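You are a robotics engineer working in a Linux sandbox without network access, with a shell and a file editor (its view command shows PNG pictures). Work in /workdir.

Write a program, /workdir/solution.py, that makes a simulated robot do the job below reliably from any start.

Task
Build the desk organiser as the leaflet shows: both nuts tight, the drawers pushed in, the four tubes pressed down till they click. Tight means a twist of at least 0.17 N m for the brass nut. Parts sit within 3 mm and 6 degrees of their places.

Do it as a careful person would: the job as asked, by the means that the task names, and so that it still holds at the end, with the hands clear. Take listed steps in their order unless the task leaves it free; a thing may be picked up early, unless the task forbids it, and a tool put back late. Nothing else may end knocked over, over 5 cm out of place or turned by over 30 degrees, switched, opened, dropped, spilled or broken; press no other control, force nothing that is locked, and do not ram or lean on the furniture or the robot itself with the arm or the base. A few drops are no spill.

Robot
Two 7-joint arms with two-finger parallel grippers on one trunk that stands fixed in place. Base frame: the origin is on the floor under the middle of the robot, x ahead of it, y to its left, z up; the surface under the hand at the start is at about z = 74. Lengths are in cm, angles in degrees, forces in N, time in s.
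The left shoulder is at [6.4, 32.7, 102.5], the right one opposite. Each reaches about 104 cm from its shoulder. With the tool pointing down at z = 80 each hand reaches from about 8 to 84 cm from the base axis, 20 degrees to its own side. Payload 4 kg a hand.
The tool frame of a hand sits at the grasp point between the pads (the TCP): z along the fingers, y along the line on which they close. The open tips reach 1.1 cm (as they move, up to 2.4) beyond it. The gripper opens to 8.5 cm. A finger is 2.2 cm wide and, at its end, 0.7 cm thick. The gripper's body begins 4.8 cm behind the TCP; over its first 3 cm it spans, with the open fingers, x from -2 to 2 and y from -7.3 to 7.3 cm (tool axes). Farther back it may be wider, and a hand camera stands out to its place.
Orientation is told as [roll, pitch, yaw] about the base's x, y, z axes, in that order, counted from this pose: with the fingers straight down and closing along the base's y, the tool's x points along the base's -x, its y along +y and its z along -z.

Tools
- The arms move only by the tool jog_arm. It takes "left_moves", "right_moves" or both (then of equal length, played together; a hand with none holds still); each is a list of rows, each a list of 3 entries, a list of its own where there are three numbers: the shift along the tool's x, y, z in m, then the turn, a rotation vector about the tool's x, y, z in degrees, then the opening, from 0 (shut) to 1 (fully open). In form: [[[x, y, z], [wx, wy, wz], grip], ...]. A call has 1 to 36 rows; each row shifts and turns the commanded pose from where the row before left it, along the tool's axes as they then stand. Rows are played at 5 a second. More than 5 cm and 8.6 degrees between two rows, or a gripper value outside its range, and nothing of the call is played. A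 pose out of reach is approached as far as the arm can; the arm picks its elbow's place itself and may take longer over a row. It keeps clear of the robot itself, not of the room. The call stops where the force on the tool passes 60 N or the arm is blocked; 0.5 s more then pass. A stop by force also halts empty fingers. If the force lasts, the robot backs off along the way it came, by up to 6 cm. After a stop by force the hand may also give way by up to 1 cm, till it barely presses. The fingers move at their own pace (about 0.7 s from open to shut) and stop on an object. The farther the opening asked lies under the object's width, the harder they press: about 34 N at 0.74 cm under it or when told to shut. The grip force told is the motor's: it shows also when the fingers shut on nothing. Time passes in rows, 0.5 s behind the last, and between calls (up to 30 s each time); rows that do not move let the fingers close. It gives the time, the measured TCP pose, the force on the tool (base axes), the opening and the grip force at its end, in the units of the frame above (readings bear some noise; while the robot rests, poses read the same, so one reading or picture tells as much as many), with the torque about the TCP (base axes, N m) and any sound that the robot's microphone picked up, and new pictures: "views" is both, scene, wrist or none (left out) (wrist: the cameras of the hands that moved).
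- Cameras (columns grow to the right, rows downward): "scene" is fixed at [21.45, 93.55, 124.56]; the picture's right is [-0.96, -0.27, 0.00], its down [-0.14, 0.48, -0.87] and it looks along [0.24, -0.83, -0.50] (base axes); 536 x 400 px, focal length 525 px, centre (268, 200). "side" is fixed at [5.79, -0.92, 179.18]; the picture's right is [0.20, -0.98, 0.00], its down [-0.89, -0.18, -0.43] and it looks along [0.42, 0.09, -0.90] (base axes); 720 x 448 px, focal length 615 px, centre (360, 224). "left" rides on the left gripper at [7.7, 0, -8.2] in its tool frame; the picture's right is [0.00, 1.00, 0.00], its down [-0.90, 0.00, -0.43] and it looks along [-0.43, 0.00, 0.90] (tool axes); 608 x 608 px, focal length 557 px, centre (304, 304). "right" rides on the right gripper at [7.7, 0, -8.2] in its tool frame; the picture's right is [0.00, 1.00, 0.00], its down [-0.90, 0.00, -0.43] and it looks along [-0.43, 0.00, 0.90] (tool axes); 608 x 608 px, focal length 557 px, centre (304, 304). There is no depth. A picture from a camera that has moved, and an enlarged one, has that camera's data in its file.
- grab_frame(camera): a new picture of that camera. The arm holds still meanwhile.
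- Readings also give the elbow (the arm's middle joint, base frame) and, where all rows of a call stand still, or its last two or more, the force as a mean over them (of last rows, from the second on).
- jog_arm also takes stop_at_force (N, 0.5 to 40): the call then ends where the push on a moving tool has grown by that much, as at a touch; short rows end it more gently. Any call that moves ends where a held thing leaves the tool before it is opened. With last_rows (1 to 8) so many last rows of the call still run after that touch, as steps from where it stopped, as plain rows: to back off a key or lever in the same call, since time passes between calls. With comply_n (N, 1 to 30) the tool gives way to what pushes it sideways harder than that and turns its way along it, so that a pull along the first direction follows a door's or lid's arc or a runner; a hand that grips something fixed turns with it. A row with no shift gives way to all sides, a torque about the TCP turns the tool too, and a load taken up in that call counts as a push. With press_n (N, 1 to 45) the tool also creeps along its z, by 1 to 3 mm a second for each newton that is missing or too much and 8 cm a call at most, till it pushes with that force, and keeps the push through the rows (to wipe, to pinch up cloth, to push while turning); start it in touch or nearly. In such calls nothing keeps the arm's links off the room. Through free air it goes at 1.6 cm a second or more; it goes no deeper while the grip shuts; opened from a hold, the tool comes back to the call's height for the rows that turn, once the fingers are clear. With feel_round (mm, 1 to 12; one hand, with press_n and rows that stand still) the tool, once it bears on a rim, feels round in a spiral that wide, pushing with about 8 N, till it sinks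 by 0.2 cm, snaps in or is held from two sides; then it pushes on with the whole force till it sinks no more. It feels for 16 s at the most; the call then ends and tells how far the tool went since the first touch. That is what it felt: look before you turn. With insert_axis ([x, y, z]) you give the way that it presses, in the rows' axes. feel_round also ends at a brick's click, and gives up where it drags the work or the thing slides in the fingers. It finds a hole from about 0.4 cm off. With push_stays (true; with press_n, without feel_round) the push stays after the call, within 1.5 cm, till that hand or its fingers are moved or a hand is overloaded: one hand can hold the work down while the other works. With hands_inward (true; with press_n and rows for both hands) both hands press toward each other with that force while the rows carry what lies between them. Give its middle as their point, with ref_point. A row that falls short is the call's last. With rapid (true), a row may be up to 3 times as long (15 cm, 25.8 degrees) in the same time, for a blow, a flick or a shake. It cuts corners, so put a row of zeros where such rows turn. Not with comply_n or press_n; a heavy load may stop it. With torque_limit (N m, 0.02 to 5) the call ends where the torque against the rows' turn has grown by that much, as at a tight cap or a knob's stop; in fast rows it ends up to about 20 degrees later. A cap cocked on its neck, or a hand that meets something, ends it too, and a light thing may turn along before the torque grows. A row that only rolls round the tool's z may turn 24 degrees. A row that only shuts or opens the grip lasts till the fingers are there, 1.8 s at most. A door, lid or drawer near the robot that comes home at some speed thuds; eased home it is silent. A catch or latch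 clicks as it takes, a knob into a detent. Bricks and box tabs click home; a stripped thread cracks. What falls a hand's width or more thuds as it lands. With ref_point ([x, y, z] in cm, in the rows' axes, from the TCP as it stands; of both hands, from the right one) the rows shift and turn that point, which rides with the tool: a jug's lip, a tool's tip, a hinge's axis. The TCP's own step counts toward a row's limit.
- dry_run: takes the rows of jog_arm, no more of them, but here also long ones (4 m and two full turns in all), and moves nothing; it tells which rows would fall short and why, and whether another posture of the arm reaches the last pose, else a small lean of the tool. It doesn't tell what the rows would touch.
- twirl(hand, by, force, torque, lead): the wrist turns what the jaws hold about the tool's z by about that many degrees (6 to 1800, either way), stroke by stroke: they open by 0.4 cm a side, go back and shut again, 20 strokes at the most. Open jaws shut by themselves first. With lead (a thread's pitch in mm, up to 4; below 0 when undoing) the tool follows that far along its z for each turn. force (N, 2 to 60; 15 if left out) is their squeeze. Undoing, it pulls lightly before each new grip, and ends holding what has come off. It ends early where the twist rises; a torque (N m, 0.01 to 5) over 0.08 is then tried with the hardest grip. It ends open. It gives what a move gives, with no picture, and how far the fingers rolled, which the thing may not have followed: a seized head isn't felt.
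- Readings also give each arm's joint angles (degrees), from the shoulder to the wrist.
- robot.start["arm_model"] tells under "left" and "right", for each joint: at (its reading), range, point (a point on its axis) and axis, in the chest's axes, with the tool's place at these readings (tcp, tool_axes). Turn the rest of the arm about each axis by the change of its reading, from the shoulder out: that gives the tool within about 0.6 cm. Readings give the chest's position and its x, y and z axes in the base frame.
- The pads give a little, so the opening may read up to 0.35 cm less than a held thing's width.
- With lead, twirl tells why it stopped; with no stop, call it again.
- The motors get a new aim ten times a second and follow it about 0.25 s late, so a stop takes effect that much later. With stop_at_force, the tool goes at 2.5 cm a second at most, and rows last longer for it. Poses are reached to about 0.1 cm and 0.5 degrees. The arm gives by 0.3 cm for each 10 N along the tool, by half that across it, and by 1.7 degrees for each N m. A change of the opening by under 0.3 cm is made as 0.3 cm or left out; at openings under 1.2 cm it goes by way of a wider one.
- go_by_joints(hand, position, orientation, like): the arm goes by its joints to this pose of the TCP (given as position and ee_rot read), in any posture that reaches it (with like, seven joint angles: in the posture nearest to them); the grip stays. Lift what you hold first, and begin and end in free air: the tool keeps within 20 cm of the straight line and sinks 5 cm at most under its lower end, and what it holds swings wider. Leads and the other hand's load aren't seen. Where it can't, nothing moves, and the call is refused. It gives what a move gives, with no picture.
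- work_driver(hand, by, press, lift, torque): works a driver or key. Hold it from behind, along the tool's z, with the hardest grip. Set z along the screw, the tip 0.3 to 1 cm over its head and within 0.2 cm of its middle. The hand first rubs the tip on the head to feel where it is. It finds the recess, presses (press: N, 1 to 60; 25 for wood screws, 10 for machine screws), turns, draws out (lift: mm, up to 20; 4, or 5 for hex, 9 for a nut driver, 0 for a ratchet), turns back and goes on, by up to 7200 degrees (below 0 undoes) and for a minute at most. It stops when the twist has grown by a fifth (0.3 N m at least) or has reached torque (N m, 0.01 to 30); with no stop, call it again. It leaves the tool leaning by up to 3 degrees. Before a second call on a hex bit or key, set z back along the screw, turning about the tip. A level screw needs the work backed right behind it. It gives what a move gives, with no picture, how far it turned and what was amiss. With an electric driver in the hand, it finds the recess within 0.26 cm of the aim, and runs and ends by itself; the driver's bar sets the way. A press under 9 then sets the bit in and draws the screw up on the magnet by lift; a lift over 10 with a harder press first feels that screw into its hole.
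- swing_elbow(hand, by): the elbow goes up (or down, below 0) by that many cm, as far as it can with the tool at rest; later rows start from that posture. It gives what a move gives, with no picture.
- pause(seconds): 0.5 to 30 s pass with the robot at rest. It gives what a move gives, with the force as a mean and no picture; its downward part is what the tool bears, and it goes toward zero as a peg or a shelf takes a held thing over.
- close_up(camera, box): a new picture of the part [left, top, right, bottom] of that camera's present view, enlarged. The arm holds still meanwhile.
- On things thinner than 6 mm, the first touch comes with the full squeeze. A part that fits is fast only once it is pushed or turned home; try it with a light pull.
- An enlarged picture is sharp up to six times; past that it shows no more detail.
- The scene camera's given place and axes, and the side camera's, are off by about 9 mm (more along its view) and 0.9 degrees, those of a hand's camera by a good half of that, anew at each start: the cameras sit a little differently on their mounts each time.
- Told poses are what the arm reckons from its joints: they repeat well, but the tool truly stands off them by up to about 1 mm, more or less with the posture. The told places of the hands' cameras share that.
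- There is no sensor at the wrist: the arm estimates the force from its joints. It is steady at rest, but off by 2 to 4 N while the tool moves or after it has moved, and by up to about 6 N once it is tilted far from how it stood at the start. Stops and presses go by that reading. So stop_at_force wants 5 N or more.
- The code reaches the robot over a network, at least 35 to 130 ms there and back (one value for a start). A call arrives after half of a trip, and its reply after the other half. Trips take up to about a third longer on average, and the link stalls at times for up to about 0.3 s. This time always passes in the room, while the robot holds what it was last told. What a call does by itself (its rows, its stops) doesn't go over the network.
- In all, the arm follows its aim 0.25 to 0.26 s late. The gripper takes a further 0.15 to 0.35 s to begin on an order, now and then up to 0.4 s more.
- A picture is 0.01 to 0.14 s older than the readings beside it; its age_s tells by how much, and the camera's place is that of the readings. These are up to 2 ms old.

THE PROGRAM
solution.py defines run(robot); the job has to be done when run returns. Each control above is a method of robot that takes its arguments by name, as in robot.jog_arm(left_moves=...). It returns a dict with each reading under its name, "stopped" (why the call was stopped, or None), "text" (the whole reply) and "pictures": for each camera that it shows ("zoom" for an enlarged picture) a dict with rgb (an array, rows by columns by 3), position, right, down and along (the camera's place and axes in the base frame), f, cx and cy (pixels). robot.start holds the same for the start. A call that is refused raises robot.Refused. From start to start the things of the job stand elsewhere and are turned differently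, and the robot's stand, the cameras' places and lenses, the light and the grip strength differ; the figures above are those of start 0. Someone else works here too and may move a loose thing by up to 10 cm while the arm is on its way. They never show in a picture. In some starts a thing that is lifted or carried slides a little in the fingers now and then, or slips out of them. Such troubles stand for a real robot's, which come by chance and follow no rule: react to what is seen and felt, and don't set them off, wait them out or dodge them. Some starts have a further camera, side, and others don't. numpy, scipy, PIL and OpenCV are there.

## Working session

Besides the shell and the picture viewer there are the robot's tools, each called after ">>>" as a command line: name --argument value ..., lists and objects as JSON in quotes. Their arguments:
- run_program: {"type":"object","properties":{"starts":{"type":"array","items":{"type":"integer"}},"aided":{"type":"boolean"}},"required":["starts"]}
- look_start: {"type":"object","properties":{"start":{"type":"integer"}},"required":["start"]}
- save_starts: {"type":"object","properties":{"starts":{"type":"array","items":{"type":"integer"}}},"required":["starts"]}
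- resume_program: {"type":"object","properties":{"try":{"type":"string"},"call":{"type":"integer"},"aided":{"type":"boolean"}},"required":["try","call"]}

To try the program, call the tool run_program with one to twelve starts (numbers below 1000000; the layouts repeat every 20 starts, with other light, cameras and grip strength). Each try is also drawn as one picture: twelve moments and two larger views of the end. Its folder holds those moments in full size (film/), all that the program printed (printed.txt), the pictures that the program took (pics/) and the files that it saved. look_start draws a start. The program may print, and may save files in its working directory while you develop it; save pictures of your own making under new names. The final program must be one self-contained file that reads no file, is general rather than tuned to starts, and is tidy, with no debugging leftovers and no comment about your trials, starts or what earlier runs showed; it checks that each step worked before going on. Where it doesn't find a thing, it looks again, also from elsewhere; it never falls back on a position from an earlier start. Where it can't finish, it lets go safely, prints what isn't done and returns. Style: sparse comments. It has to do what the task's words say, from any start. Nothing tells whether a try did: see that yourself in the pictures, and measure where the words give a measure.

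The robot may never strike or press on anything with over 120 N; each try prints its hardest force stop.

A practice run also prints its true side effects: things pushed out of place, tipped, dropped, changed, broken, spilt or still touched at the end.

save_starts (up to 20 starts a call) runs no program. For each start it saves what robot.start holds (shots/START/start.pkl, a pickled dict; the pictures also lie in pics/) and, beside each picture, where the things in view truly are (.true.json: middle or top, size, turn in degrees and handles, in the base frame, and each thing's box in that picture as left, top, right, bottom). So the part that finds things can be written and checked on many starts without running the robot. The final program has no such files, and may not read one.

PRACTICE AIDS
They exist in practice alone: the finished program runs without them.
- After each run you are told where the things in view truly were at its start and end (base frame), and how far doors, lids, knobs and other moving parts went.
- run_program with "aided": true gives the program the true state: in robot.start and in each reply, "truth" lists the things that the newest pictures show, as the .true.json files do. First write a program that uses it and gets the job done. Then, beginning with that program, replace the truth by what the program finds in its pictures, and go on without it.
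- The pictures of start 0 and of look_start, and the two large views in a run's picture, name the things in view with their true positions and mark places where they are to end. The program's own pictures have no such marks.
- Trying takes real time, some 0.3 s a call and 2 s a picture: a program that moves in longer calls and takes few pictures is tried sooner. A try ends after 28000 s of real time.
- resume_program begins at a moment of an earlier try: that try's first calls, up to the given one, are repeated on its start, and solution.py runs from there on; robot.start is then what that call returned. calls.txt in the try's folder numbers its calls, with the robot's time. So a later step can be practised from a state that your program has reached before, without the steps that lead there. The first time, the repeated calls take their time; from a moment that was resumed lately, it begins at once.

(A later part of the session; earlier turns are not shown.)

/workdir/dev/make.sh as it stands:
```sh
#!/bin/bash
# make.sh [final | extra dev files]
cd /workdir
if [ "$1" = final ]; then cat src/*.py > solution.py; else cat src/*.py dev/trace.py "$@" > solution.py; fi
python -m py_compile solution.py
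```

```bash
cd /workdir && cat src/h_eyes.py
```

```text
# Views of the table: the spot from the floor's middle, the distance, the yaw and the pitch.
LOOKS = [[(-8, 28, 44, 0, 10), (-5, 31, 34, -50, 5), (-7, -31, 44, 0, 10), (4, -33, 44, 45, 5)],
         [(-14, 29, 34, 40, 10), (-12, -34, 38, -30, 10), (8, -32, 38, 0, 15)]]


class Eyes:
    """Moving about over the table, and keeping the world up to date."""

    def __init__(self, robot):
        self.robot, self.world = robot, World()
        self.hands = self.left, self.right = Hand(robot, "left"), Hand(robot, "right")
        self.floor = self.deck = self.home = self.spare = None

    def other(self, hand):
        return self.right if hand is self.left else self.left

    def headroom(self, hand, start, goal):
        """The TCP's height at which the hand and its load pass over what stands between the two poses."""
        points = gripper(hand.width).corners
        if hand.load:
            points = np.vstack([points, hand.held @ hand.load.shape.corners])
        path = [start] + between(start, goal, step=3)
        points = np.vstack([points @ p.R.T for p in path])
        points = points[np.argsort(-np.hypot(*points[:, :2].T))]
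        reach, low = np.hypot(*points[:, :2].T) + (3 if hand.load else 10), np.minimum.accumulate(points[:, 2])
        need = self.world.table - low[-1]
        for thing in self.world.things:
            hull = thing.pose @ thing.shape.hull
            gaps = np.min([np.hypot(*(hull - p.p)[:, :2].T) for p in path], axis=0)
            over = np.searchsorted(-reach, -gaps)
            if thing.kind != "leaflet":
                need = (hull[:, 2] - low[over - 1])[over > 0].max(initial=need)
        return need + 2.0

    def go(self, hand, goal, then=(), alone=True):
        if alone:
            self.park(self.other(hand))
        hand.go(goal, then, self.headroom(hand, hand.aim, goal))

    def park(self, hand):
        spot = vec(26, 56 * hand.sign, 106)
        if norm(hand.aim.p - spot) > 3:
            upright = aligning(hand.aim.R[:, 2], -Z) @ hand.aim.R
            level = tool_pose(spot, heading(-upright[:, 0]))
            try:
                self.go(hand, level, alone=False)
            except Trouble:
                self.go(hand, tool_pose(spot), alone=False)

    def look_at(self, hand, target, distance, yaw=0.0, pitch=0.0):
        for more in range(0, 16, 3):
            pose = hand.eased(view_pose(target, distance + more, yaw, pitch), target, 69)
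            if self.world.room(gripper(FULL_OPENING), pose) > 1.4:
                break
        self.go(hand, pose)
        return hand.look()

    def looker(self, spot):
        """The free hand that is nearer to the spot, with its fingers out of the way."""
        hand = min(self.hands, key=lambda h: norm(h.arm.shoulder - spot) + 1000 * bool(h.load))
        hand.set_opening(FULL_OPENING)
        return hand

    def watch(self, busy, target, bearing):
        """Brings the free hand's camera to look at the busy hand's work, from about that bearing on its own side."""
        hand, options = self.other(busy), []
        for yaw, pitch, distance in itertools.product(range(20, 111, 15), (-30, -20, -10, 0), (31, 35, 39, 44)):
            pose = view_pose(target, distance, self.floor.pose.yaw - hand.sign * yaw, pitch)
            options.append((hand.strain(pose) + ((pitch + 28) / 14) ** 2 + ((yaw - bearing) / 25) ** 2 + distance / 6, pose))
        for cost, pose in sorted(options, key=lambda o: o[0]):
            if (cost < np.inf and room_between(gripper(FULL_OPENING), pose, gripper(busy.width), busy.pose, 7) > 6
                    and self.world.room(gripper(FULL_OPENING), pose) > 1.4 and hand.can_go(pose, [], 92)):
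                hand.set_opening(FULL_OPENING)
                self.go(hand, pose, alone=False)
                return hand
        raise Trouble(f"the {hand.side} camera cannot look at the work")

    def side_view(self, hand):
        """A picture by the watching hand, with the camera's height set right by the organiser in it."""
        view = hand.look()
        fit = self.world.fit_organiser(self.floor.pose, [view], self.in_the_way(), rise=0.4)
        if fit.support > 0.7:
            lift = np.clip(self.world.table - fit.pose.p[2], -0.35, 0.35)
            view.tool, view.camera = view.tool.up(lift), view.camera.up(lift)
        return view

    def in_the_way(self, loads=True):
        """The grippers and what they hold, as blockers."""
        return ([(gripper(h.width), h.pose, 0.15) for h in self.hands]
                + [(h.load.shape, h.pose @ h.held, 0.12) for h in self.hands if h.load and loads])

    def survey(self):
        world = self.world
        world.things.clear()
        for hand in self.hands:
            hand.set_opening(FULL_OPENING)
            hand.move(hand.aim.at_height(max(hand.aim.p[2], 104)))
        self.find_floor_and_deck()
        flats, heights = [self.floor, self.deck], []
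        for hand in self.hands:
            middle = (self.floor.middle + self.deck.middle) / 2 + vec(0, 3 * hand.sign, -3.5)
            mine = []
            for yaw, pitch in ((0, -8), (-65, 0), (-20, 25), (55, 0), (25, -15), (-40, 10), (80, 10)):
                mine.append(self.look_at(hand, middle, 36, yaw * hand.sign, pitch))
                if len(mine) >= 4:
                    hand.mount, poses, agreed = calibrate(hand.mount, mine, flats)
                    if agreed >= 4:
                        break
            else:
                raise Trouble(f"the {hand.side} camera's pictures do not agree")
            hand.white = white_of([v.rgb for v in mine])
            for thing, pose in zip(flats, poses):
                thing.pose = pose
            heights.append(poses[0].p[2])
            world.table = np.mean(heights)
        self.home, self.spare, self.floor.seat = self.floor.pose.p, self.deck.pose.p, Pose()
        world.add("leaflet", flat(*(self.floor.pose.p + 11.5 * X)))
        self.take_stock()

    def find_floor_and_deck(self):
        for hand, target in ((self.left, (50, 2)), (self.right, (48, -14)), (self.left, (48, 20)), (self.right, (62, 0))):
            view = self.look_at(hand, vec(*target, self.world.table), 52, 0, 5)
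            for kind in ("deck", "floor"):
                if not self.world.all(kind):
                    fits = self.world.find(kind, [view], (20, -45), (85, 45), yaws=(-45, 45), loose=True)
                    if fits and fits[0].quality > 0.62 and fits[0].count > 250:
                        self.world.add(kind, flat(*fits[0].pose.p[:2], self.world.table, fits[0].pose.yaw))
            if self.world.all("floor") and self.world.all("deck"):
                self.floor, self.deck = self.world.all("floor") + self.world.all("deck")
                return
        raise Trouble("the floor and the deck were not found")

    def take_stock(self):
        """Looks over both sides of the table, and from further places while something is missing."""
        base, views = vec(*self.floor.pose.p[:2], self.world.table + 2), []
        for looks in LOOKS:
            for hand in self.hands:
                hand.set_opening(FULL_OPENING)
                views += [self.look_at(hand, base + vec(x, y, 0), *rest) for x, y, *rest in looks if y * hand.sign > 0]
            if self.stock(views):
                break

    def stock(self, views):
        """Enters the boards and the loose parts that the pictures show; tells whether all are there."""
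        world, middle, worst = self.world, self.floor.pose.p[:2], 1.0
        world.things = [t for t in world.things if t.seat or t.kind in ("deck", "leaflet")]
        for low, high in (((-32, 10), (22, 52)), ((-32, -52), (22, -10))):
            pose = world.find_board(views, middle + low, middle + high)
            if pose:
                world.add("board", pose)
        for leaflet in world.all("leaflet"):
            leaflet.pose = world.find_leaflet(views, middle + (8, -45), middle + (28, 45)) or leaflet.pose
        for (kind, count), loose in itertools.product(KIT.items(), (False, True)):
            missing = count - len(world.all(kind))
            if missing:
                for fit in world.find(kind, views, middle - (30, 52), middle + (26, 48), count=missing, loose=loose):
                    world.add(kind, fit.pose).sure = fit.quality > SURE and fit.pose.tilt < 10
                    worst = min(worst, fit.quality)
        return worst > 0.55 and all(len(world.all(kind)) == count for kind, count in {**KIT, "board": 2}.items())

    def seek(self, kind, near=None):
        """Looks for a loose part: round where it was last, then over the whole table."""
        def look(spot, distance, ways, reach, least):
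            hand = self.looker(spot)
            views = [self.look_at(hand, spot, distance, yaw * hand.sign, pitch) for yaw, pitch in ways]
            return next(iter(self.world.find(kind, views, spot[:2] - reach, spot[:2] + reach, loose=True, least=least)), None)

        size, fits = max(SHAPES[kind].radius - 6, 0), []
        spots = [(self.floor.pose.p + vec(x, y, 0), 42) for x, y in ((-8, 0), (-7, 29), (-8, -30), (8, -36), (8, 10), (-12, -44))]
        for spot, distance in spots if near is None else [(near, 33 + size), *spots]:
            spot = vec(*spot[:2], self.world.table + 2)
            fit = look(spot, distance, ((10, 15), (-50, 15)), distance / 2, 0.38)
            middle = fit and fit.pose @ fit.shape.middle
            if fit and (distance > 35 or fit.quality < 0.85 or norm((middle - spot)[:2]) > 7):
                fit = look(middle, 30 + size, ((0, 15), (-55, 0), (55, 0)), 4, SEEN)
            fits += [fit] if fit else []
            if fit and fit.quality > SURE:
                break
        if not fits:
            raise Trouble(f"no loose {kind} is to be seen")
        fit = max(fits, key=lambda f: f.quality)
        thing = self.world.add(kind, fit.pose)
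        self.world.update_near(thing, fit.views)
        return thing

    def look_again(self, thing, shift=0.0):
        self.world.things.remove(thing)
        return self.seek(thing.kind, thing.middle + shift)

    def fix_base(self, view):
        """Finds the organiser again in a picture."""
        world, extra = self.world, self.in_the_way()
        fit = world.fit_organiser(self.floor.pose, [view], extra)
        if fit.support < 0.8:
            poses = shoves(view, fit.shape, self.floor.pose, fit.blockers)
            fits = [world.fit_organiser(pose, [view], extra, 0.25) for pose in poses]
            best = max(fits + [world.fit_organiser(fit.pose, [view], extra, slack=4)], key=lambda f: f.support)
            fit = best if best.support > fit.support + 0.05 else fit
        if fit.support < 0.62 or fit.count < 20:
            raise Lost("the organiser is not where it was")
        self.move_base(fit.pose)

    def find_base(self):
        """Looks for the organiser round where it was last."""
        last, top = self.floor.pose, next((t for t in self.world.all("deck") if t.seat), self.floor)
        spots = lifted(grid(last.p[:2] - 13, last.p[:2] + 13, 1.0), last.p[2])
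        hand = self.looker(last.p)
        for yaw, pitch in ((0, 5), (45, 10), (-45, 10)):
            view = self.look_at(hand, last.p + 3 * Z, 44, yaw, pitch)
            found = search(view, top.shape, top.seat, last.yaw + np.arange(-35, 36, 3.5), spots, 1.0)
            fits = [self.world.fit_organiser(pose @ top.seat.inv, [view], reach=0.8) for _, pose in found[:4]]
            fit = max(fits, key=lambda f: f.support, default=None)
            if fit and fit.support > 0.72:
                return self.move_base(self.world.fit_organiser(fit.pose, [view]).pose)
        raise Trouble("the organiser is not to be seen")

    def move_base(self, pose):
        self.floor.pose = pose
        for thing in self.world.things:
            if thing.seat:
                thing.pose = pose @ thing.seat
```

```bash
cd /workdir && cat src/i_handling.py
```

```text
class Handler(Eyes):
    """Taking parts, passing them from hand to hand and setting them down."""

    def __init__(self, robot):
        super().__init__(robot)
        self.planner, self.dragged = Planner(self.world, self.hands), []

    def confirm(self, thing, pose, views):
        """Finds the thing near that pose in close pictures."""
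        world, kind, spot = self.world, thing.kind, (pose @ thing.shape.middle)[:2]
        fit = world.refit(kind, pose, views, [thing])
        if fit.support < 0.75 and len(views) > 1:
            newest = world.refit(kind, pose, views[-1:], [thing])
            fit = fit if 0.45 < newest.support < fit.support else newest
        best = world.right_way_round(kind, fit, [thing])
        for other in world.find(kind, views[-1:], spot - 3, spot + 3, [thing], loose=True) if best.support < 0.8 else ():
            if other.support > max(best.support + 0.12, 0.7) and other.count > 0.6 * best.count / len(best.views):
                best = other
        if best.support < 0.55 or best.colour < 0.4:
            self.look_again(thing)
            raise Trouble(f"the {kind} is not where it was")
        thing.pose = best.pose
        same = nearest_likeness(kind, best.pose, pose)
        if best is not fit and (same.gap(pose)[0] > 0.8 or same.gap(pose)[1] > 10):
            raise Trouble(f"the {kind} lies otherwise than it seemed")
        return same

    def pick(self, thing, stance, later):
        hand, grasp = stance.hand, stance.grasp
        hand.set_opening(grasp.opening)
        self.go(hand, stance.hover, later)
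        views = [hand.look()]
        pose = self.confirm(thing, stance.pose, views)
        hand.move((pose @ grasp.tool).along(-3.0))
        views.append(hand.look())
        pose = self.confirm(thing, pose, views)
        try:
            self.grip(hand, thing, grasp, pose)
        except Trouble:
            thing.sure = False
            hand.shunned.append(pose @ grasp.tool)
            raise
        self.world.things.remove(thing)
        hand.move(hand.aim.up(1.5), step=0.5)

    def grip(self, hand, thing, grasp, pose):
        tool = pose @ grasp.tool
        hand.move(tool.along(-2.6))
        hand.touch(tool, 8, 0.5)
        if hand.pose.gap(tool)[0] > 0.3:
            raise Trouble(f"the fingers met something on their way to the {thing.kind}")
        hand.set_opening(max(grasp.width - 2, 0))
        if abs(hand.width - grasp.width) > 0.3:
            hand.set_opening(grasp.opening)
            raise Trouble(f"the fingers missed the {thing.kind}")
        held = hand.pose.inv @ pose
        R = aligning(held.R @ grasp.tool.R[:, 1], Y) @ held.R
        hand.load, hand.grasp, hand.held = thing, grasp, Pose(held @ grasp.point * (1, 0, 1) - R @ grasp.point, R)

    def put_off(self, hand):
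        """Enters the held part among the things on the table."""
        thing, hand.load = hand.load, None
        thing.pose = hand.pose @ hand.held
        self.world.things.append(thing)
        return thing

    def let_go(self, hand):
        hand.set_opening(hand.grasp.opening)
        hand.move(hand.aim.along(-HOVER))

    def feel_hold(self, hand, view, doubt=0.0):
        """Finds how the part sits in the fingers; tells whether it has slid or turned between the pads."""
        own = norm(view.tool.p - hand.pose.p) < 1
        tool = view.tool if own else hand.pose
        shape, pose, point = hand.load.shape, tool @ hand.held, hand.grasp.point
        blockers = [] if own else self.in_the_way(loads=False) + self.world.blockers()

        def fitted(start, down, swing):
            about = np.eye(6)
            about[:3, 3:] = -np.radians(np.cross(np.eye(3), point))
            turns = (0.7, swing, 0.5) if own or doubt else (0.3, swing, 0.15)
            prior = spread(vec(0.1, 0.06, down) + doubt, turns, (tool.inv @ start).R.T)
            if hand.load.kind in ROUND:
                prior[3:, 3:] += 10 * np.outer(ROUND[hand.load.kind], ROUND[hand.load.kind])
            return Fit(shape, start, [view], about.T @ prior @ about, blockers, 0.25 + doubt)

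        stayed = fitted(pose, 0.07, 1.5)
        fits = [fitted(p, 0.25, 4) for p in slides(view, shape, pose, point, tool, blockers, not own and stayed.support < 0.6)]
        fits = [f for f in fits if f.support > max(stayed.support + 0.06, 0.6)
                and (not own or (f.pose @ point - pose @ point) @ tool.R[:, 2] > -0.06)]
        fit = max(fits, key=lambda f: f.support, default=stayed)
        if fit.support < 0.5 or (hand.load.kind == "drawer" and fit.marks < -0.5):
            raise Trouble(f"the {hand.load.kind} is not made out in the fingers")
        hand.held = tool.inv @ fit.pose
        return fit is not stayed

    def look_at_hold(self, hand, target):
        """Lets the other hand's camera see the held part from the side, with the organiser as the mark."""
        square_on = hand.sign * (heading(hand.aim.R[:, 1]) - self.floor.pose.yaw)
        watcher = self.watch(hand, target, np.clip(wrap(square_on - 55, 180) + 55, 20, 75))
        view, base = self.side_view(watcher), self.floor.pose
        self.fix_base(view)
        shift = base @ self.floor.pose.inv
        if norm(shift @ target - target) < 0.4:
            view.tool, view.camera = shift @ view.tool, shift @ view.camera
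            self.move_base(base)
            self.feel_hold(hand, view)
        else:
            self.feel_hold(hand, view, 0.1)

    def pass_on(self, give, take, later):
        giver, taker = give.hand, take.hand
        thing = giver.load
        self.go(giver, give.tool, [give.hover])
        self.feel_hold(giver, giver.look())
        taker.set_opening(take.grasp.opening)
        pose = giver.pose @ giver.held @ give.pose.inv @ take.pose
        self.go(taker, (pose @ take.grasp.tool).along(-HOVER - 4), later, alone=False)
        views = []
        for back in (HOVER + 4, HOVER - 1, 3.0):
            taker.move((pose @ take.grasp.tool).along(-back))
            views.append(taker.look())
        fit = self.world.fit(thing.kind, pose, views, extra=self.in_the_way(loads=False), reach=0.3, slack=0.6)
        self.grip(taker, thing, take.grasp, fit.pose if fit.support > 0.65 else pose)
        giver.load = None
        giver.set_opening(give.grasp.opening)
        giver.move(giver.aim.along(-HOVER - 3))

    def set_down(self, hand, place):
        self.go(hand, place.tool.up(3), [place.tool, place.hover])
        with contextlib.suppress(Trouble):
            self.feel_hold(hand, hand.look())
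        below = (place.pose @ hand.load.shape.corners)[:, 2].min()
        low = min((hand.aim @ hand.held @ hand.load.shape.corners)[:, 2].min() - below,
                  (hand.aim @ gripper(hand.width).corners)[:, 2].min() - self.world.table - 0.05)
        hand.touch(hand.aim.up(-low), 7, 0.3)
        self.put_off(hand)
        self.let_go(hand)

    def free_spots(self, thing, near):
        """Level places with room for the thing and the fingers, before the organiser or on a tray, nearest first."""
        world, radius = self.world, min(thing.shape.radius, 5.5)
        spots = np.vstack([grid((-6, -12), (4, 12), 2) + self.spare[:2]]
                          + [(t.pose @ lifted(grid((-12, -8), (12, 8), 2), 0))[:, :2] for t in world.all("board")])
        rings = np.vstack([circle(r, n=16) for r in (0.3 * radius, 0.65 * radius, 0.9 * radius, radius + 1.5)])
        for spot in sorted(spots, key=lambda s: norm((s - near[:2]) * (2, 1))):
            levels = world.level(rings[:48] + spot, [thing])
            points = lifted(rings + spot, levels[0] + 0.6)
            if np.ptp(levels) < 0.1 and not any(clearance(t.shape.prisms, t.pose.inv @ points).min() < 0.5
                                                for t in world.things if t is not thing):
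                yield vec(*spot, levels[0])

    def layings(self, thing):
        """For each way to rest, from upright on, free poses: before the organiser, or close by."""
        spots = list(itertools.islice(self.free_spots(thing, self.spare), 2))
        spots += [s for s in itertools.islice(self.free_spots(thing, thing.middle), 1) if norm((s - thing.middle)[:2]) < 5]
        for rest in sorted((r[0] for r in RESTS[thing.kind] if not r[3]), key=lambda r: r.tilt):
            rest = rest.shifted(-(rest @ thing.shape.middle) * (1, 1, 0))
            poses = [flat(*spot, yaw) @ rest for spot in spots
                     for yaw in (range(0, 360, 45) if rest.tilt or thing.kind != "nut" else (0,))]
            yield [p for p in poses if self.world.room(thing.shape, p.up(0.5), [thing]) > 0.4]

    def put_away(self, hand):
        """Sets the held part down on a free place, or else where it came from."""
        thing, pose = hand.load, hand.aim @ hand.held
        low = min((pose @ thing.shape.corners)[:, 2].min(), (hand.aim @ gripper(0).corners)[:, 2].min() - 0.8)
        as_held = [pose.shifted(spot - vec(*(pose @ thing.shape.middle)[:2], low))
                   for spot in itertools.islice(self.free_spots(thing, self.spare), 0, 40, 4)]
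        back = Stance(hand, hand.grasp, nearest_likeness(thing.kind, thing.pose, pose), 0)
        places = (place for goals in [*self.layings(thing), as_held]
                  for place in self.planner.stances(thing.kind, goals, hand, hand.grasp, [], 3) if place.reachable)
        thing.sure = False
        self.set_down(hand, next(places, back))

    def lift_out(self, thing, *_):
        """Takes a part out of a tight spot by any hold, and sets it down in the open."""
        for find in (self.planner.picks, self.planner.last_resorts):
            for pick in sorted(find(thing), key=lambda s: s.cost)[:16]:
                later = [pick.tool, pick.tool.up(HOVER)]
                if pick.hand.can_go(pick.hover, later, 92):
                    self.pick(thing, pick, later)
                    self.put_away(pick.hand)
                    return True
        return False

    def clear_round(self, thing, *_):
        """Sets a loose part that hems this one in down elsewhere."""
        gaps = {t: room_between(thing.shape, thing.pose, t.shape, t.pose, 3) for t in self.world.loose() if t is not thing}
        thing.sure = False
        return any(self.lift_out(other) for other in sorted(gaps, key=gaps.get) if gaps[other] < 3)

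    def shove(self, thing, shift, high=False):
        """Slides a thing over the table with the shut fingertips, or tips it; tells whether a hand could get at it."""
        for hand, tool, on_top in itertools.islice(self.planner.presses(thing, shift, high), 4):
            later = [tool, tool.shifted(shift), tool.shifted(shift).along(-HOVER)]
            if hand.can_go(tool.along(-HOVER), later, 92):
                hand.set_opening(0)
                self.go(hand, tool.along(-HOVER), later)
                hand.touch(tool.along(-1), 8, 0.5)
                if hand.pose.gap(tool)[0] > 1.5:
                    thing.sure = False
                    raise Trouble(f"the fingers met something on their way to the {thing.kind}")
                hand.touch(tool.along(1.0 * on_top), 5)
                limits = {"press_n": 7, "stop_at_force": 18} if on_top else {"stop_at_force": 14 if thing.seat else 7}
                hand.play(between(hand.aim, hand.aim.shifted(shift), step=0.4), **limits)
                hand.reckon(afresh=True)
                hand.move(hand.aim.shifted(-0.3 * unit(shift) * (not on_top)).along(-1), hand.aim.along(-HOVER))
                self.find_base()
                return True
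        return False

    def tip_up(self, thing, *_):
        """Tips a deck that lies on its edge back toward upright."""
        if thing.kind != "deck" or thing.pose.tilt < 80:
            return False
        thing.sure = False
        return self.shove(thing, -9 * unit(thing.pose.R[:, 2] * (1, 1, 0)), high=True)

    def make_way(self, thing, *_):
        """Nudges the organiser away from a part that lies close beside it."""
        floor, local = self.floor, self.floor.pose.inv @ thing.middle
        away = floor.pose.R @ ((np.clip(local, floor.shape.low, floor.shape.high) - local) * (1, 1, 0))
        skip = [t for t in self.world.things if t.seat or t is thing]
        for length in (3.5, 2.7, 2.0) if 0 < norm(away) < thing.shape.radius + 2.5 else ():
            end = floor.pose.shifted((length - 0.6) * unit(away))
            if norm(end.p - self.home) < 4.2 and self.world.room(floor.shape, end.up(0.2), skip) > 0.1:
                thing.sure = False
                return self.shove(self.deck if self.deck.seat else floor, length * unit(away))
        return False

    def drag(self, thing, picks, suits):
        """Slides a part that the fingers cannot get round into the open."""
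        def cost(option):
            climb, shift, end = option
            then = self.planner.picks(thing, end)
            tried = sum(norm(place - thing.middle) < 2.5 and angle(way, shift) < 40 for place, way in self.dragged)
            return climb + tried + (len(then) < len(picks) + 3) + 0.3 * (not suits(then))

        if thing.kind == "reel" or (RESTS[thing.kind][0][3] and abs(thing.pose.R[2, 2]) > 0.97):
            return False
        for _, shift, _ in sorted(self.planner.clearings(thing, self.floor.pose.p)[:24], key=cost):
            if self.shove(thing, shift):
                self.dragged.append((thing.middle, shift))
                self.look_again(thing, shift / 2)
                return True
        return False

    def relay(self, thing, picks, suits):
        """Sets a part down on the free table in a pose that suits, or from which it can be turned nearer to upright."""
        rests = list(self.layings(thing))
        for goals in rests:
            pairs = [pair for goal in goals for pair in self.planner.direct(thing, picks, [goal], fine=False)[:2]]
            for pick, place in sorted(pairs, key=lambda p: p[0].cost + p[1].cost + p[0].pose.gap(p[1].pose)[0] / 10)[:24]:
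                later = [pick.tool, pick.tool.up(HOVER), place.tool.up(HOVER), place.tool, place.hover]
                if pick.hand.can_go(pick.hover, later, 92):
                    then, tilt = self.planner.picks(thing, place.pose), place.pose.tilt
                    ahead = [p for poses in rests for p in poses[::3] if p.tilt + 20 < tilt < thing.pose.tilt + 20]
                    if suits(then) or self.planner.direct(thing, then, ahead, fine=False):
                        self.pick(thing, pick, later)
                        self.set_down(pick.hand, place)
                        return True
        return False
```

```bash
cd /workdir && cat src/j_builder.py
```

```text
PITCH, NUT_GAP, FREE_TURN, SNUG, TIGHT = 0.08, 0.45, 1770, 0.06, 0.25
DRAWER_OUT = 4.6


class Job:
    def __init__(self, name, kind, x, y, z):
        self.name, self.kind, self.seat = name, kind, flat(x, y, z)
        self.thing, self.turned, self.tries, self.presses = None, 0.0, 0, 0
        self.done = self.doubtful = self.checked = self.clicked = False
        # Where the hand lets go of the part.
        self.first = self.seat.shifted({"drawer": -DRAWER_OUT * X, "nut": 0.35 * Z}.get(kind, 0))
        self.entry = {"deck": 1.8, "nut": 0.9, "reel": 1.7}.get(kind, 0.8)
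        # From here the part does not hide the places that it goes into.
        self.peek = {"deck": vec(4, 0, 6), "wall": vec(0, -2 if y > 5 else 2, 3.2),
                     "drawer": vec(-6.5, 0, 5)}.get(kind, (self.entry + 2) * Z)


def leaflet_steps():
    return [[Job(f"{side} wall", "wall", 0, y, FLOOR_TOP) for side, y in (("right", -10), ("middle", 0), ("left", 10))],
            [Job("deck", "deck", 0, 0, FLOOR_TOP + WALL_HEIGHT)],
            [Job(f"{side} nut", "nut", *rod, DECK_TOP) for side, rod in zip(("left", "right"), RODS)],
            [Job(f"{side} drawer", "drawer", -0.5, y, FLOOR_TOP) for side, y in (("left", 5), ("right", -5))],
            [Job(f"{colour} tube", colour, *hole, DECK_TOP) for colour, hole in TUBE_HOLES.items()],
            [Job(f"{side} cheek", "cheek", 0, y, DECK_TOP) for side, y in (("inner", -2.8), ("outer", -5.6))],
            [Job("divider", "divider", 0, -8.2, DECK_TOP)],
            [Job("reel", "reel", 0, -4.2, DECK_TOP + 3.1)]]


def rolls(tool):
    return [tool @ Pose(R=turn(Z, a)) for a in (85, 0, -85, 0)]


class Builder(Handler):
    def __init__(self, robot):
        super().__init__(robot)
        self.steps = leaflet_steps()
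        self.jobs, self.lost = sum(self.steps, []), []

    def build(self):
        self.persist("survey", self.survey)
        self.assemble()

    def assemble(self):
        for _ in range(3):
            for step in self.steps:
                self.take(step)
            self.persist("last look", self.review)
            if all(job.done for job in self.jobs):
                break

    def take(self, step):
        """A part that cannot be got at waits till the others of its step are out of the way."""
        for attempt in range(4):
            if attempt == 2:
                self.persist("new survey", self.take_stock)
            for job in step:
                if not job.done:
                    with contextlib.suppress(Blocked):
                        self.install(job)
            if all(job.done for job in step):
                return
        raise Trouble("a part cannot be got at")

    def install(self, job):
        def step():
            try:
                if not job.thing:
                    self.build_in(*self.fetch(job), job)
                if not job.checked:
                    self.check(job, self.look_at(self.looker(job.thing.middle), job.thing.middle, 28, 0, -5))
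                self.finish(job)
                job.done = True
            finally:
                job.doubtful = True

        self.persist(job.name, step)
        for hand in self.hands:
            hand.shunned.clear()

    def persist(self, name, step):
        trouble = None
        for _ in range(9):
            try:
                if trouble:
                    self.recover(trouble)
                return step()
            except (Trouble, self.robot.Refused) as error:
                print(f"{name}: {error}")
                if isinstance(error, Blocked):
                    raise
                trouble = error
        raise Trouble(f"{name}: given up")

    def leave(self):
        """Sets down what is still held and takes the hands clear."""
        def clear():
            for hand in self.hands:
                if hand.load:
                    self.put_away(hand)
            for hand in self.hands:
                self.park(hand)

        self.persist("clearing the hands", clear)

    def recover(self, trouble):
        """Backs the hands off and brings the world up to date."""
        for hand in self.hands:
            try:
                hand.call("pause", seconds=0.5)
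            except Dropped:
                self.lost.append((hand.load.kind, hand.pose.p))
                hand.load = None
        for hand in sorted(self.hands, key=lambda h: bool(h.load)):
            if hand.aim.p[2] < 97:
                hand.move(hand.aim.up(3) if hand.load else hand.aim.along(-HOVER))
        if isinstance(trouble, Lost):
            self.find_base()
        while self.lost:
            self.seek(*self.lost.pop())

    def goal(self, job):
        return self.floor.pose @ (job.first if job.kind == "drawer" else job.seat)

    def path_of(self, job, place):
        """The poses that the tool passes while it builds the part in."""
        start = place.tool.shifted(self.floor.pose.R @ job.peek)
        if job.kind == "drawer":
            return [start, start.at_height(place.tool.p[2]), place.tool, place.hover]
        return [start, place.tool.up(job.peek[2]), place.tool, *(rolls(place.tool) if job.kind == "nut" else ()), place.hover]

    def on_site(self, thing):
        """Whether a loose part lies on the organiser or before it, in the way of the next ones."""
        x, y, _ = self.floor.pose.inv @ thing.middle
        return -18 < x < 7 and abs(y) < 14.5

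    def fetch(self, job):
        """Gets a part for the job into a hand, in a grasp that it can be built in with."""
        for hand in self.hands:
            if hand.load:
                job.tries += 1
                for place in self.planner.stances(job.kind, [self.goal(job)], hand, hand.grasp, [], 3):
                    start, *later = self.path_of(job, place)
                    if hand.grasp.fine and job.tries % 4 and hand.can_go(start, later, 92):
                        return hand, place
                self.put_away(hand)
        # Where the fingers have failed at a part several times, it is slid to another place first.
        misses = sum(len(hand.shunned) for hand in self.hands)
        remedies = [self.relay, self.lift_out, self.tip_up, self.make_way, self.drag, self.clear_round]
        remedies = remedies[2:] + remedies[:2] if misses % 3 == 2 else remedies
        for _ in range(6):
            while len(self.world.all(job.kind)) < KIT.get(job.kind, 1):
                self.seek(job.kind)
            loose = [t for t in self.world.all(job.kind) if not t.seat]
            options = []
            for thing in sorted([t for t in loose if self.on_site(t)] or loose,
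                                key=lambda t: norm(t.middle - self.floor.pose.p) + t.pose.tilt):
                thing = thing if thing.sure else self.look_again(thing)
                options.append((thing, self.planner.picks(thing)))
                for pick, later, meeting, place in self.ways(job, *options[-1]):
                    self.pick(thing, pick, later)
                    if meeting:
                        self.pass_on(*meeting)
                        job.doubtful = True
                    return place.hand, place
            if not any(remedy(t, picks, lambda then: any(self.ways(job, t, then)))
                       for remedy in remedies for t, picks in options):
                break
        raise Blocked(f"no way to hold the {job.name} was found")

    def ways(self, job, thing, picks):
        """Plans that take the thing to the job's place, in one hand or passed on to the other."""
        goals = [self.goal(job)]
        for pick, place in self.planner.direct(thing, picks, goals)[:8]:
            later = [pick.tool, pick.tool.up(HOVER), *self.path_of(job, place)]
            if pick.hand.can_go(pick.hover, later, 92):
                yield pick, later, None, place
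        if job.kind in ("nut", "reel", "drawer"):
            return
        spot = vec(np.clip(self.spare[0], 40, 50), np.clip(self.spare[1], -6, 6), self.world.table + 17)
        places = [s for hand in self.hands for grasp in grasps(job.kind) if grasp.fine
                  for s in self.planner.stances(job.kind, goals, hand, grasp, [thing], 2)]
        for pick in itertools.islice((p for p in sorted(picks, key=lambda s: s.cost) if p.reachable), 8):
            for give, take, place in itertools.islice(self.planner.meetings(job.kind, pick, places, spot), 16):
                first, second = [pick.tool, pick.tool.up(HOVER), give.tool, give.hover], [take.tool, *self.path_of(job, place)]
                if pick.hand.can_go(pick.hover, first, 92) and take.hand.can_go(take.hover, second, 92):
                    yield pick, first, (give, take, second), place

    def aim(self, hand, job, view, doubt=0.0):
        """Finds the organiser and the held part in a picture; gives the tool's pose with the part at its place."""
        job.doubtful |= self.feel_hold(hand, view, doubt)
        self.fix_base(view)
        return self.tool_for(job, hand, hand.pose @ hand.held)

    def tool_for(self, job, hand, near):
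        return nearest_likeness(job.kind, self.goal(job), near) @ hand.held.inv

    def build_in(self, hand, place, job):
        if job.kind == "drawer":
            return self.slide_in(hand, place, job)
        force, rest = {"nut": (6, 0.68), "reel": (6, 0.25)}.get(job.kind, (14, 0.36))
        self.go(hand, self.tool_for(job, hand, place.pose).shifted(self.floor.pose.R @ job.peek), self.path_of(job, place)[1:])
        goal = self.aim(hand, job, hand.look())
        hand.move(goal.up(job.peek[2]), goal.up(job.entry + 1.2))
        if job.doubtful and job.kind != "nut":
            self.look_at_hold(hand, self.goal(job).p + 2 * Z)
            goal = self.tool_for(job, hand, hand.pose @ hand.held)
        corners = hand.held @ hand.load.shape.corners
        heights = (goal @ corners)[:, 2]
        hand.settle(goal.up(job.entry + 0.4), corners[heights < heights.min() + 0.7])
        clicks = hand.clicks
        for radius in (0, 0.15, 0.25, 0.35):
            if radius:
                hand.wiggle(radius, min(force / 30, hand.aim.p[2] - goal.p[2]))
            hand.touch(goal.up(-0.3), force)
            if hand.pose.p[2] - goal.p[2] < rest or hand.clicks > clicks:
                break
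        else:
            raise Trouble(f"the {job.kind} does not go into its place")
        if job.kind in TUBE_LENGTHS:
            if hand.clicks == clicks:
                hand.touch(hand.aim.up(-3), 28, 0.15)
            job.clicked = hand.clicks > clicks
        elif job.kind != "nut" and hand.pose.p[2] < goal.p[2] - 0.19:
            hand.touch(goal.up(-0.8), force)
            if hand.pose.p[2] < goal.p[2] - 0.65:
                raise Trouble(f"the {job.kind} does not touch down where it should")
        self.enter(job, hand)
        if job.kind == "nut":
            self.twirl(hand, job, 360, SNUG)
        else:
            self.let_go(hand)
        self.check(job, hand.look())

    def enter(self, job, hand):
        """Counts the held part as built in."""
        job.thing, job.turned, job.checked = self.put_off(hand), 0.0, False
        job.thing.seat = job.first
        self.move_base(self.floor.pose)

    def slide_in(self, hand, place, job):
        """Enters the drawer under the other hand's camera; the organiser is too light to stop a wrong push."""
        def out(by, rise=0.12 - 0.1 * (job.tries % 2)):
            return goal.shifted(self.floor.pose.R @ vec(-by, 0, rise))

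        goal = self.tool_for(job, hand, place.pose)
        self.go(hand, out(6.5, 5), self.path_of(job, place)[1:])
        watcher = self.watch(hand, self.goal(job) @ vec(-2, 0, 3), 45)
        goal = self.aim(hand, job, self.side_view(watcher), 0.1)
        hand.move(out(6.5, 5), out(5.6, 0.6))
        for _ in range(2):
            goal = self.aim(hand, job, self.side_view(watcher), 0.1)
            hand.settle(out(5.4), hand.held @ hand.load.shape.corners, self.floor.pose.R[:, 0])
        base = self.floor.pose
        try:
            for by in (3.9, 2.8, 0):
                hand.touch(out(by), 8, 0.3)
                self.fix_base(self.side_view(watcher))
                if norm(hand.pose.p - out(by).p) > 0.5 or norm(self.floor.pose @ job.seat.p - base @ job.seat.p) > 0.3:
                    raise Trouble("the drawer does not go into its bay")
        except Trouble:
            hand.move(out(6.5))
            raise
        self.enter(job, hand)
        job.checked = True
        self.let_go(hand)

    def measure(self, job, thing, view, slack=2.0):
        """The part's fit in the picture, and its pose counted from its place."""
        built = [t for t in self.world.things if t.seat and t is not thing]
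        others = [(t.shape, t.pose, -0.025) for t in built] + self.in_the_way()
        fit = self.world.fit(job.kind, thing.pose, [view], [*built, thing], others, slack=slack)
        return fit, nearest_likeness(job.kind, (self.floor.pose @ job.seat).inv @ fit.pose, Pose())

    def check(self, job, view):
        """Looks whether the part that was let go sits at its place."""
        self.fix_base(view)
        fit, off = self.measure(job, job.thing, view)
        miss = off.p + job.seat.p - job.first.p
        miss = norm(miss * (1, 1, 1 if miss[2] > 0 else 0.4))
        job.checked = job.clicked or (fit.support > 0.55 and miss < (0.45 if job.kind == "nut" else 0.25) and off.tilt < 4)
        if not job.checked:
            job.thing.seat, job.thing.pose, job.thing = None, fit.pose, None
            raise Trouble(f"the {job.kind} does not sit at its place")

    def finish(self, job):
        if job.kind == "drawer":
            self.push_home(job)
        elif job.kind in TUBE_LENGTHS and not job.clicked:
            self.press_down(job)
        elif job.kind == "nut":
            # A nut that bears on the deck alone levers its other end up, so both stop short of it at first.
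            while job.turned < FREE_TURN:
                self.screw(job, min(720, FREE_TURN + 6 - job.turned), SNUG)
            other = next(j for j in self.jobs if j.kind == "nut" and j is not job)
            for nut, torque in ((job, SNUG), (other, TIGHT), (job, TIGHT), (other, TIGHT)) if other.thing else ():
                # A weak grip slips before the full twist; the lesser ones still leave a margin.
                if not any(self.screw(nut, 640, share * torque) for share in (1, 1, 0.9, 0.82)):
                    raise Trouble(f"the {nut.name} does not get tight")

    def twirl(self, hand, job, by, torque):
        """Screws a nut on; tells whether the twist rose to the torque."""
        text = hand.call("twirl", by=by, force=20, torque=torque, lead=10 * PITCH)["text"]
        rolled = re.search(r"fingers rolled: (-?[\d.]+)", text)
        job.turned += float(rolled.group(1)) if rolled else by
        hand.opening = hand.width if hand.width > 3 else 0.0
        hand.set_opening(grasps("nut")[0].opening)
        hand.move(hand.aim.along(-3.5))
        if "nothing" in text:
            raise Trouble("the fingers lost the nut")
        return "rose to the torque" in text

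    def come_to(self, job, choice, then):
        """Brings a hand over a part that is built in, ready for one of these grasps."""
        options = [s for hand in self.hands for grasp in choice
                   for s in self.planner.stances(job.kind, [job.thing.pose], hand, grasp, [job.thing], 5)]
        for stance in sorted(options, key=lambda s: s.cost + s.hand.aim.gap(s.tool)[0] / 30):
            later = [stance.tool, *then(stance.tool)]
            if stance.hand.can_go(stance.hover, later, 92):
                stance.hand.set_opening(stance.grasp.opening)
                self.go(stance.hand, stance.tool.along(-3.5), later)
                return stance
        raise Trouble(f"no hand reaches the {job.name}")

    def press_down(self, job):
        """Takes hold of a tube that stands in its hole and presses it home."""
        stance = self.come_to(job, [g for g in grasps(job.kind) if g.fine], lambda tool: [tool.up(-1)])
        hand, clicks = stance.hand, stance.hand.clicks
        self.fix_base(hand.look())
        self.grip(hand, job.thing, stance.grasp, Pose(job.thing.pose.p, stance.pose.R))
        hand.load = None
        hand.touch(hand.aim.up(-3), 38, 0.15)
        self.let_go(hand)
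        job.clicked, job.presses = hand.clicks > clicks, job.presses + 1
        if not job.clicked and job.presses < 3:
            raise Trouble("no click was heard")

    def screw(self, job, by, torque):
        """Turns a nut that is on its rod."""
        nut = job.thing
        nut.seat = job.seat.up(max(NUT_GAP - PITCH * job.turned / 360, 0))
        self.move_base(self.floor.pose)
        stance = self.come_to(job, grasps("nut")[:6], rolls)
        hand = stance.hand
        view = hand.look()
        self.fix_base(view)
        fit, off = self.measure(job, nut, view)
        if fit.support < 0.55 or norm(off.p[:2]) > 0.3:
            self.world.things.remove(nut)
            job.thing = None
            raise Trouble("the nut is not on its rod")
        if off.p[2] - (nut.seat.p - job.seat.p)[2] > 0.22:
            job.turned -= 360
        tool = stance.tool.shifted(nut.pose.p - stance.pose.p)
        hand.settle(tool.along(-1.6))
        hand.touch(tool, 8, 0.4)
        if hand.pose.gap(tool)[0] > 0.3:
            raise Trouble("the fingers met something on their way to the nut")
        return self.twirl(hand, job, by, torque) and off.p[2] < 0.35

    def push_home(self, job):
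        """Pushes the drawer in by its knob with the fingertips."""
        drawer = job.thing

        def pushing(out, pitch):
            R = tool_pose(KNOB, self.floor.pose.yaw, pitch).R
            return Pose(self.floor.pose @ job.seat @ (KNOB - vec(out, 0, 0.25)) - R @ vec(-1.1, 0, tip_reach(0)), R)

        def cost(option):
            hand, pitch = option
            room = self.world.room(gripper(0), pushing(0, pitch), [drawer])
            return hand.strain(pushing(0, pitch)) + hand.aim.gap(pushing(0, pitch))[0] / 15 + 10 * max(0.6 - room, 0)

        hand, pitch = min(itertools.product(self.hands, (-4, -15, -30)), key=cost)
        hand.set_opening(0)
        out = job.seat.p[0] - drawer.seat.p[0]
        self.go(hand, pushing(out + 1.5, pitch), [pushing(0, pitch)])
        for beyond in (0.15, 0.3):
            hand.touch(pushing(-beyond, pitch), 8, 0.25)
            hand.move(pushing(2, pitch), pushing(4, pitch).up(14))
            view = hand.look()
            drawer.seat = job.seat
            self.move_base(self.floor.pose)
            self.fix_base(view)
            fit, off = self.measure(job, drawer, view, 0.1)
            if fit.support > 0.55 and fit.marks > 0 and norm(off.p[1:]) < 0.3 and off.p[0] > -0.15:
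                return
            hand.move(pushing(2, pitch))
        raise Trouble("the drawer does not go in")

    def review(self):
        """Looks whether the parts that only rest in the organiser are still at their places."""
        middle = self.floor.pose @ vec(-2, -2, 6)
        hand, amiss = self.looker(middle), [job for job in self.jobs if job.kind in ("drawer", "cheek", "divider", "reel")]
        for yaw in (-15, -35, 55):
            view = self.look_at(hand, middle, 35, yaw)
            self.fix_base(view)
            for job in list(amiss):
                fit, off = self.measure(job, job.thing, view, 0.3 if job.kind == "drawer" else 2)
                if fit.count < 20 or (fit.support > 0.5 and norm(off.p) < 0.3):
                    amiss.remove(job)
            if not amiss:
                return
        for job in amiss:
            print(f"{job.name}: no longer at its place")
            job.done = False
            if job.kind == "drawer":
                job.thing.seat = job.first
            else:
                self.world.things.remove(job.thing)
                job.thing = None


def run(robot):
    builder = Builder(robot)
    for step in (builder.build, builder.leave):
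        try:
            step()
        except Trouble as error:
            print(error)
    left = [job.name for job in builder.jobs if not job.done or (job.kind in TUBE_LENGTHS and not job.clicked)]
    print("Not done: " + ", ".join(left) if left else "The organiser is built.")
```

```bash
cd /workdir && cat dev/off.py && cat dev/multi.py && grep -n "cheek" runs/048_start1025/log.txt | cut -c1-170 | tail -40
```

```text
# offline: B=state('015_start104',174) gives a Builder on a fake robot
exec(open('/workdir/dev/rr.py').read())
import base64,re
class FakeRobot:
    class Refused(Exception): pass
    def __init__(s,n): s.start=pickle.load(open(f'/workdir/shots/{n%20}/start.pkl','rb'))
_t=open('/workdir/dev/trace.py').read()
exec(_t[_t.index('def load_state'):_t.index("wrapm(Builder, 'install'")])
exec(_t[_t.index('def S(s)'):_t.index("wrapm(Builder, 'pick'")])
def P(p): return f"{p.p} y{p.yaw:.1f} t{p.tilt:.1f}"
def state(run,call):
    d=sorted(glob.glob(f'/workdir/runs/{run}*'))[0]; n=int(re.search(r'start(\d+)',d)[1])
    return load_state(FakeRobot(n),base64.b64encode(open(f'{d}/state_{call}.pkl','rb').read()))
# multi.py RUN:STATECALL[:ATCALL] ...: solution.py that resumes any of these and does the current step only (ALL=1: the rest)
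import sys,glob,base64,re,subprocess,os
out='BLOBS = [\n'
for a in sys.argv[1:]:
    run,call,*at=a.split(':'); at=at[0] if at else call; d=sorted(glob.glob(f'/workdir/runs/{run}*'))[0]
    ts=[int(m[1]) for l in open(d+'/log.txt') if (m:=re.match(r'\[(\d+) c(\d+) ',l)) and int(m[2])<=int(at)]
    out+=f"({ts[-1]},{at},'{base64.b64encode(open(f'{d}/state_{call}.pkl','rb').read()).decode()}'),\n"
out+=''']
def DEV(robot):
    _, NOW['calls'], blob = min(BLOBS, key=lambda b: abs(b[0] - robot.start['t']))
    b = load_state(robot, blob)
    for h in b.hands: h.aim, h.opening = h.pose, h.width
    for t in b.world.things: t.sure = bool(t.seat) or t.pose.tilt < 10
    try: %s
    except Trouble as e: print(e)
    b.leave(); print('Not done: ' + ', '.join(j.name for j in b.jobs if not j.done))
''' % ('b.assemble()' if os.environ.get('ALL') else 'b.take(next(s for s in b.steps if not all(j.done for j in s)))')
open('/workdir/tmp/_res.py','w').write(out); subprocess.run(['/workdir/dev/make.sh','tmp/_res.py']+os.environ.get('X','').split())
933:[2014 c751 cpu551] PRINT outer cheek: no way to hold the outer cheek was found
934:[2014 c751 cpu551] === JOB inner cheek
940:[2056 c758 cpu566]   FIT 186 find cheek [145, 146] [65.09  0.68 80.62] y0.6 t6.3 q0.64 s0.72 c0.80 n335 
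949:[2098 c769 cpu581]   FIT 187 find cheek [147, 148, 149] [66.27  1.   85.84] y-178.2 t169.6 q0.65 s0.70 c0.84 n414 
955:[2125 c776 cpu596]   FIT 188 find cheek [150, 151] [65.96  0.62 86.55] y0.8 t177.2 q0.85 s0.88 c0.90 n133 
964:[2168 c787 cpu613]   FIT 189 find cheek [152, 153, 154] [66.73  0.91 84.98] y175.6 t168.6 q0.70 s0.71 c0.94 n333 
966:[2168 c787 cpu624] PRINT inner cheek: no way to hold the inner cheek was found
967:[2168 c787 cpu624] === JOB outer cheek
973:[2208 c794 cpu642]   FIT 190 find cheek [155, 156] [67.34  0.31 79.52] y174.8 t6.7 q0.78 s0.80 c0.90 n140 
982:[2252 c805 cpu656]   FIT 191 find cheek [157, 158, 159] [63.77  0.76 82.1 ] y-104.1 t91.0 q0.67 s0.69 c0.89 n334 
983:[2252 c805 cpu677]  PICK cheek right tool [65.41 -0.76 83.  ] yaw 82 tilt 26 pt [0.  0.  1.8] w 5.2 cost 3.19
989:[2294 c812 cpu677]   FIT 192 refit cheek [160] [63.94  0.95 82.61] y-163.1 t90.0 q0.23 s0.38 c0.57 n131 d[ 0.53 -0.13  0.13  1.82  1.15  8.19]
990:[2294 c812 cpu681]   FIT 193 find cheek [160] [65.43  0.2  81.12] y158.0 t106.9 q0.54 s0.55 c0.93 n198 
999:[2322 c823 cpu696]   FIT 194 find cheek [161, 162] [66.38  0.93 85.83] y-5.6 t162.7 q0.63 s0.69 c0.84 n335 
1008:[2364 c834 cpu711]   FIT 195 find cheek [163, 164, 165] [64.5   0.62 82.92] y-38.2 t73.2 q0.65 s0.66 c0.93 n257 
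1014:[2391 c841 cpu727]   FIT 196 find cheek [166, 167] [62.82  0.66 82.49] y-14.5 t80.6 q0.64 s0.64 c0.92 n344 
1023:[2435 c852 cpu748]   FIT 197 find cheek [168, 169, 170] [64.96  1.   85.01] y-5.9 t172.7 q0.66 s0.74 c0.82 n520 
1024:[2435 c852 cpu748] PRINT outer cheek: the cheek is not where it was
1028:[2458 c854 cpu761] PRINT outer cheek: no way to hold the outer cheek was found
1045:[2515 c873 cpu774]   FIT 200 find cheek [171, 172, 173, 174] [55.03 37.78 75.26] y-2.7 t0.1 q0.89 s0.90 c0.95 n366 
1046:[2515 c873 cpu774]   FIT 201 find cheek [171, 172, 173, 174] [62.06 14.94 80.71] y-1.1 t90.3 q0.62 s0.63 c0.92 n642 
1047:[2515 c873 cpu774] === JOB inner cheek
1055:[2550 c883 cpu786]   FIT 202 find cheek [175, 176] [60.11  9.76 79.99] y92.0 t167.8 q0.63 s0.69 c0.83 n462 
1064:[2590 c894 cpu801]   FIT 203 find cheek [177, 178, 179] [59.96  8.14 77.83] y41.4 t77.2 q0.57 s0.65 c0.80 n495 
1070:[2616 c901 cpu818]   FIT 204 find cheek [180, 181] [66.22  0.93 81.61] y1.9 t16.8 q0.63 s0.66 c0.86 n346 
1079:[2661 c912 cpu833]   FIT 205 find cheek [182, 183, 184] [66.52  0.41 81.01] y-2.2 t7.8 q0.70 s0.71 c0.90 n310 
1081:[2661 c912 cpu845] PRINT inner cheek: no way to hold the inner cheek was found
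1082:[2661 c912 cpu845] === JOB outer cheek
1088:[2700 c919 cpu860]   FIT 206 find cheek [185, 186] [63.05  1.6  85.07] y148.5 t56.7 q0.63 s0.68 c0.85 n425 
1097:[2742 c930 cpu877]   FIT 207 find cheek [187, 188, 189] [66.55  0.44 81.28] y0.3 t5.6 q0.68 s0.73 c0.85 n328 
1099:[2742 c930 cpu889] PRINT outer cheek: no way to hold the outer cheek was found
1100:[2742 c930 cpu889] === JOB inner cheek
1106:[2783 c937 cpu909]   FIT 208 find cheek [190, 191] [65.71  0.97 83.96] y-1.0 t159.0 q0.68 s0.77 c0.81 n336 
1115:[2831 c948 cpu928]   FIT 209 find cheek [192, 193, 194] [63.59  0.85 82.59] y62.4 t93.3 q0.74 s0.74 c0.90 n455 
1117:[2831 c948 cpu1043] PRINT inner cheek: no way to hold the inner cheek was found
1118:[2831 c948 cpu1043] === JOB outer cheek
1124:[2873 c955 cpu1059]   FIT 210 find cheek [195, 196] [64.21  0.62 80.7 ] y-0.5 t9.0 q0.64 s0.68 c0.85 n303 
1133:[2916 c966 cpu1074]   FIT 211 find cheek [197, 198, 199] [66.44  0.35 81.42] y-1.2 t10.1 q0.71 s0.72 c0.93 n292 
1135:[2916 c966 cpu1086] PRINT outer cheek: no way to hold the outer cheek was found
1138:[2948 c968 cpu1087] PRINT Not done: inner cheek, outer cheek, divider, reel
```

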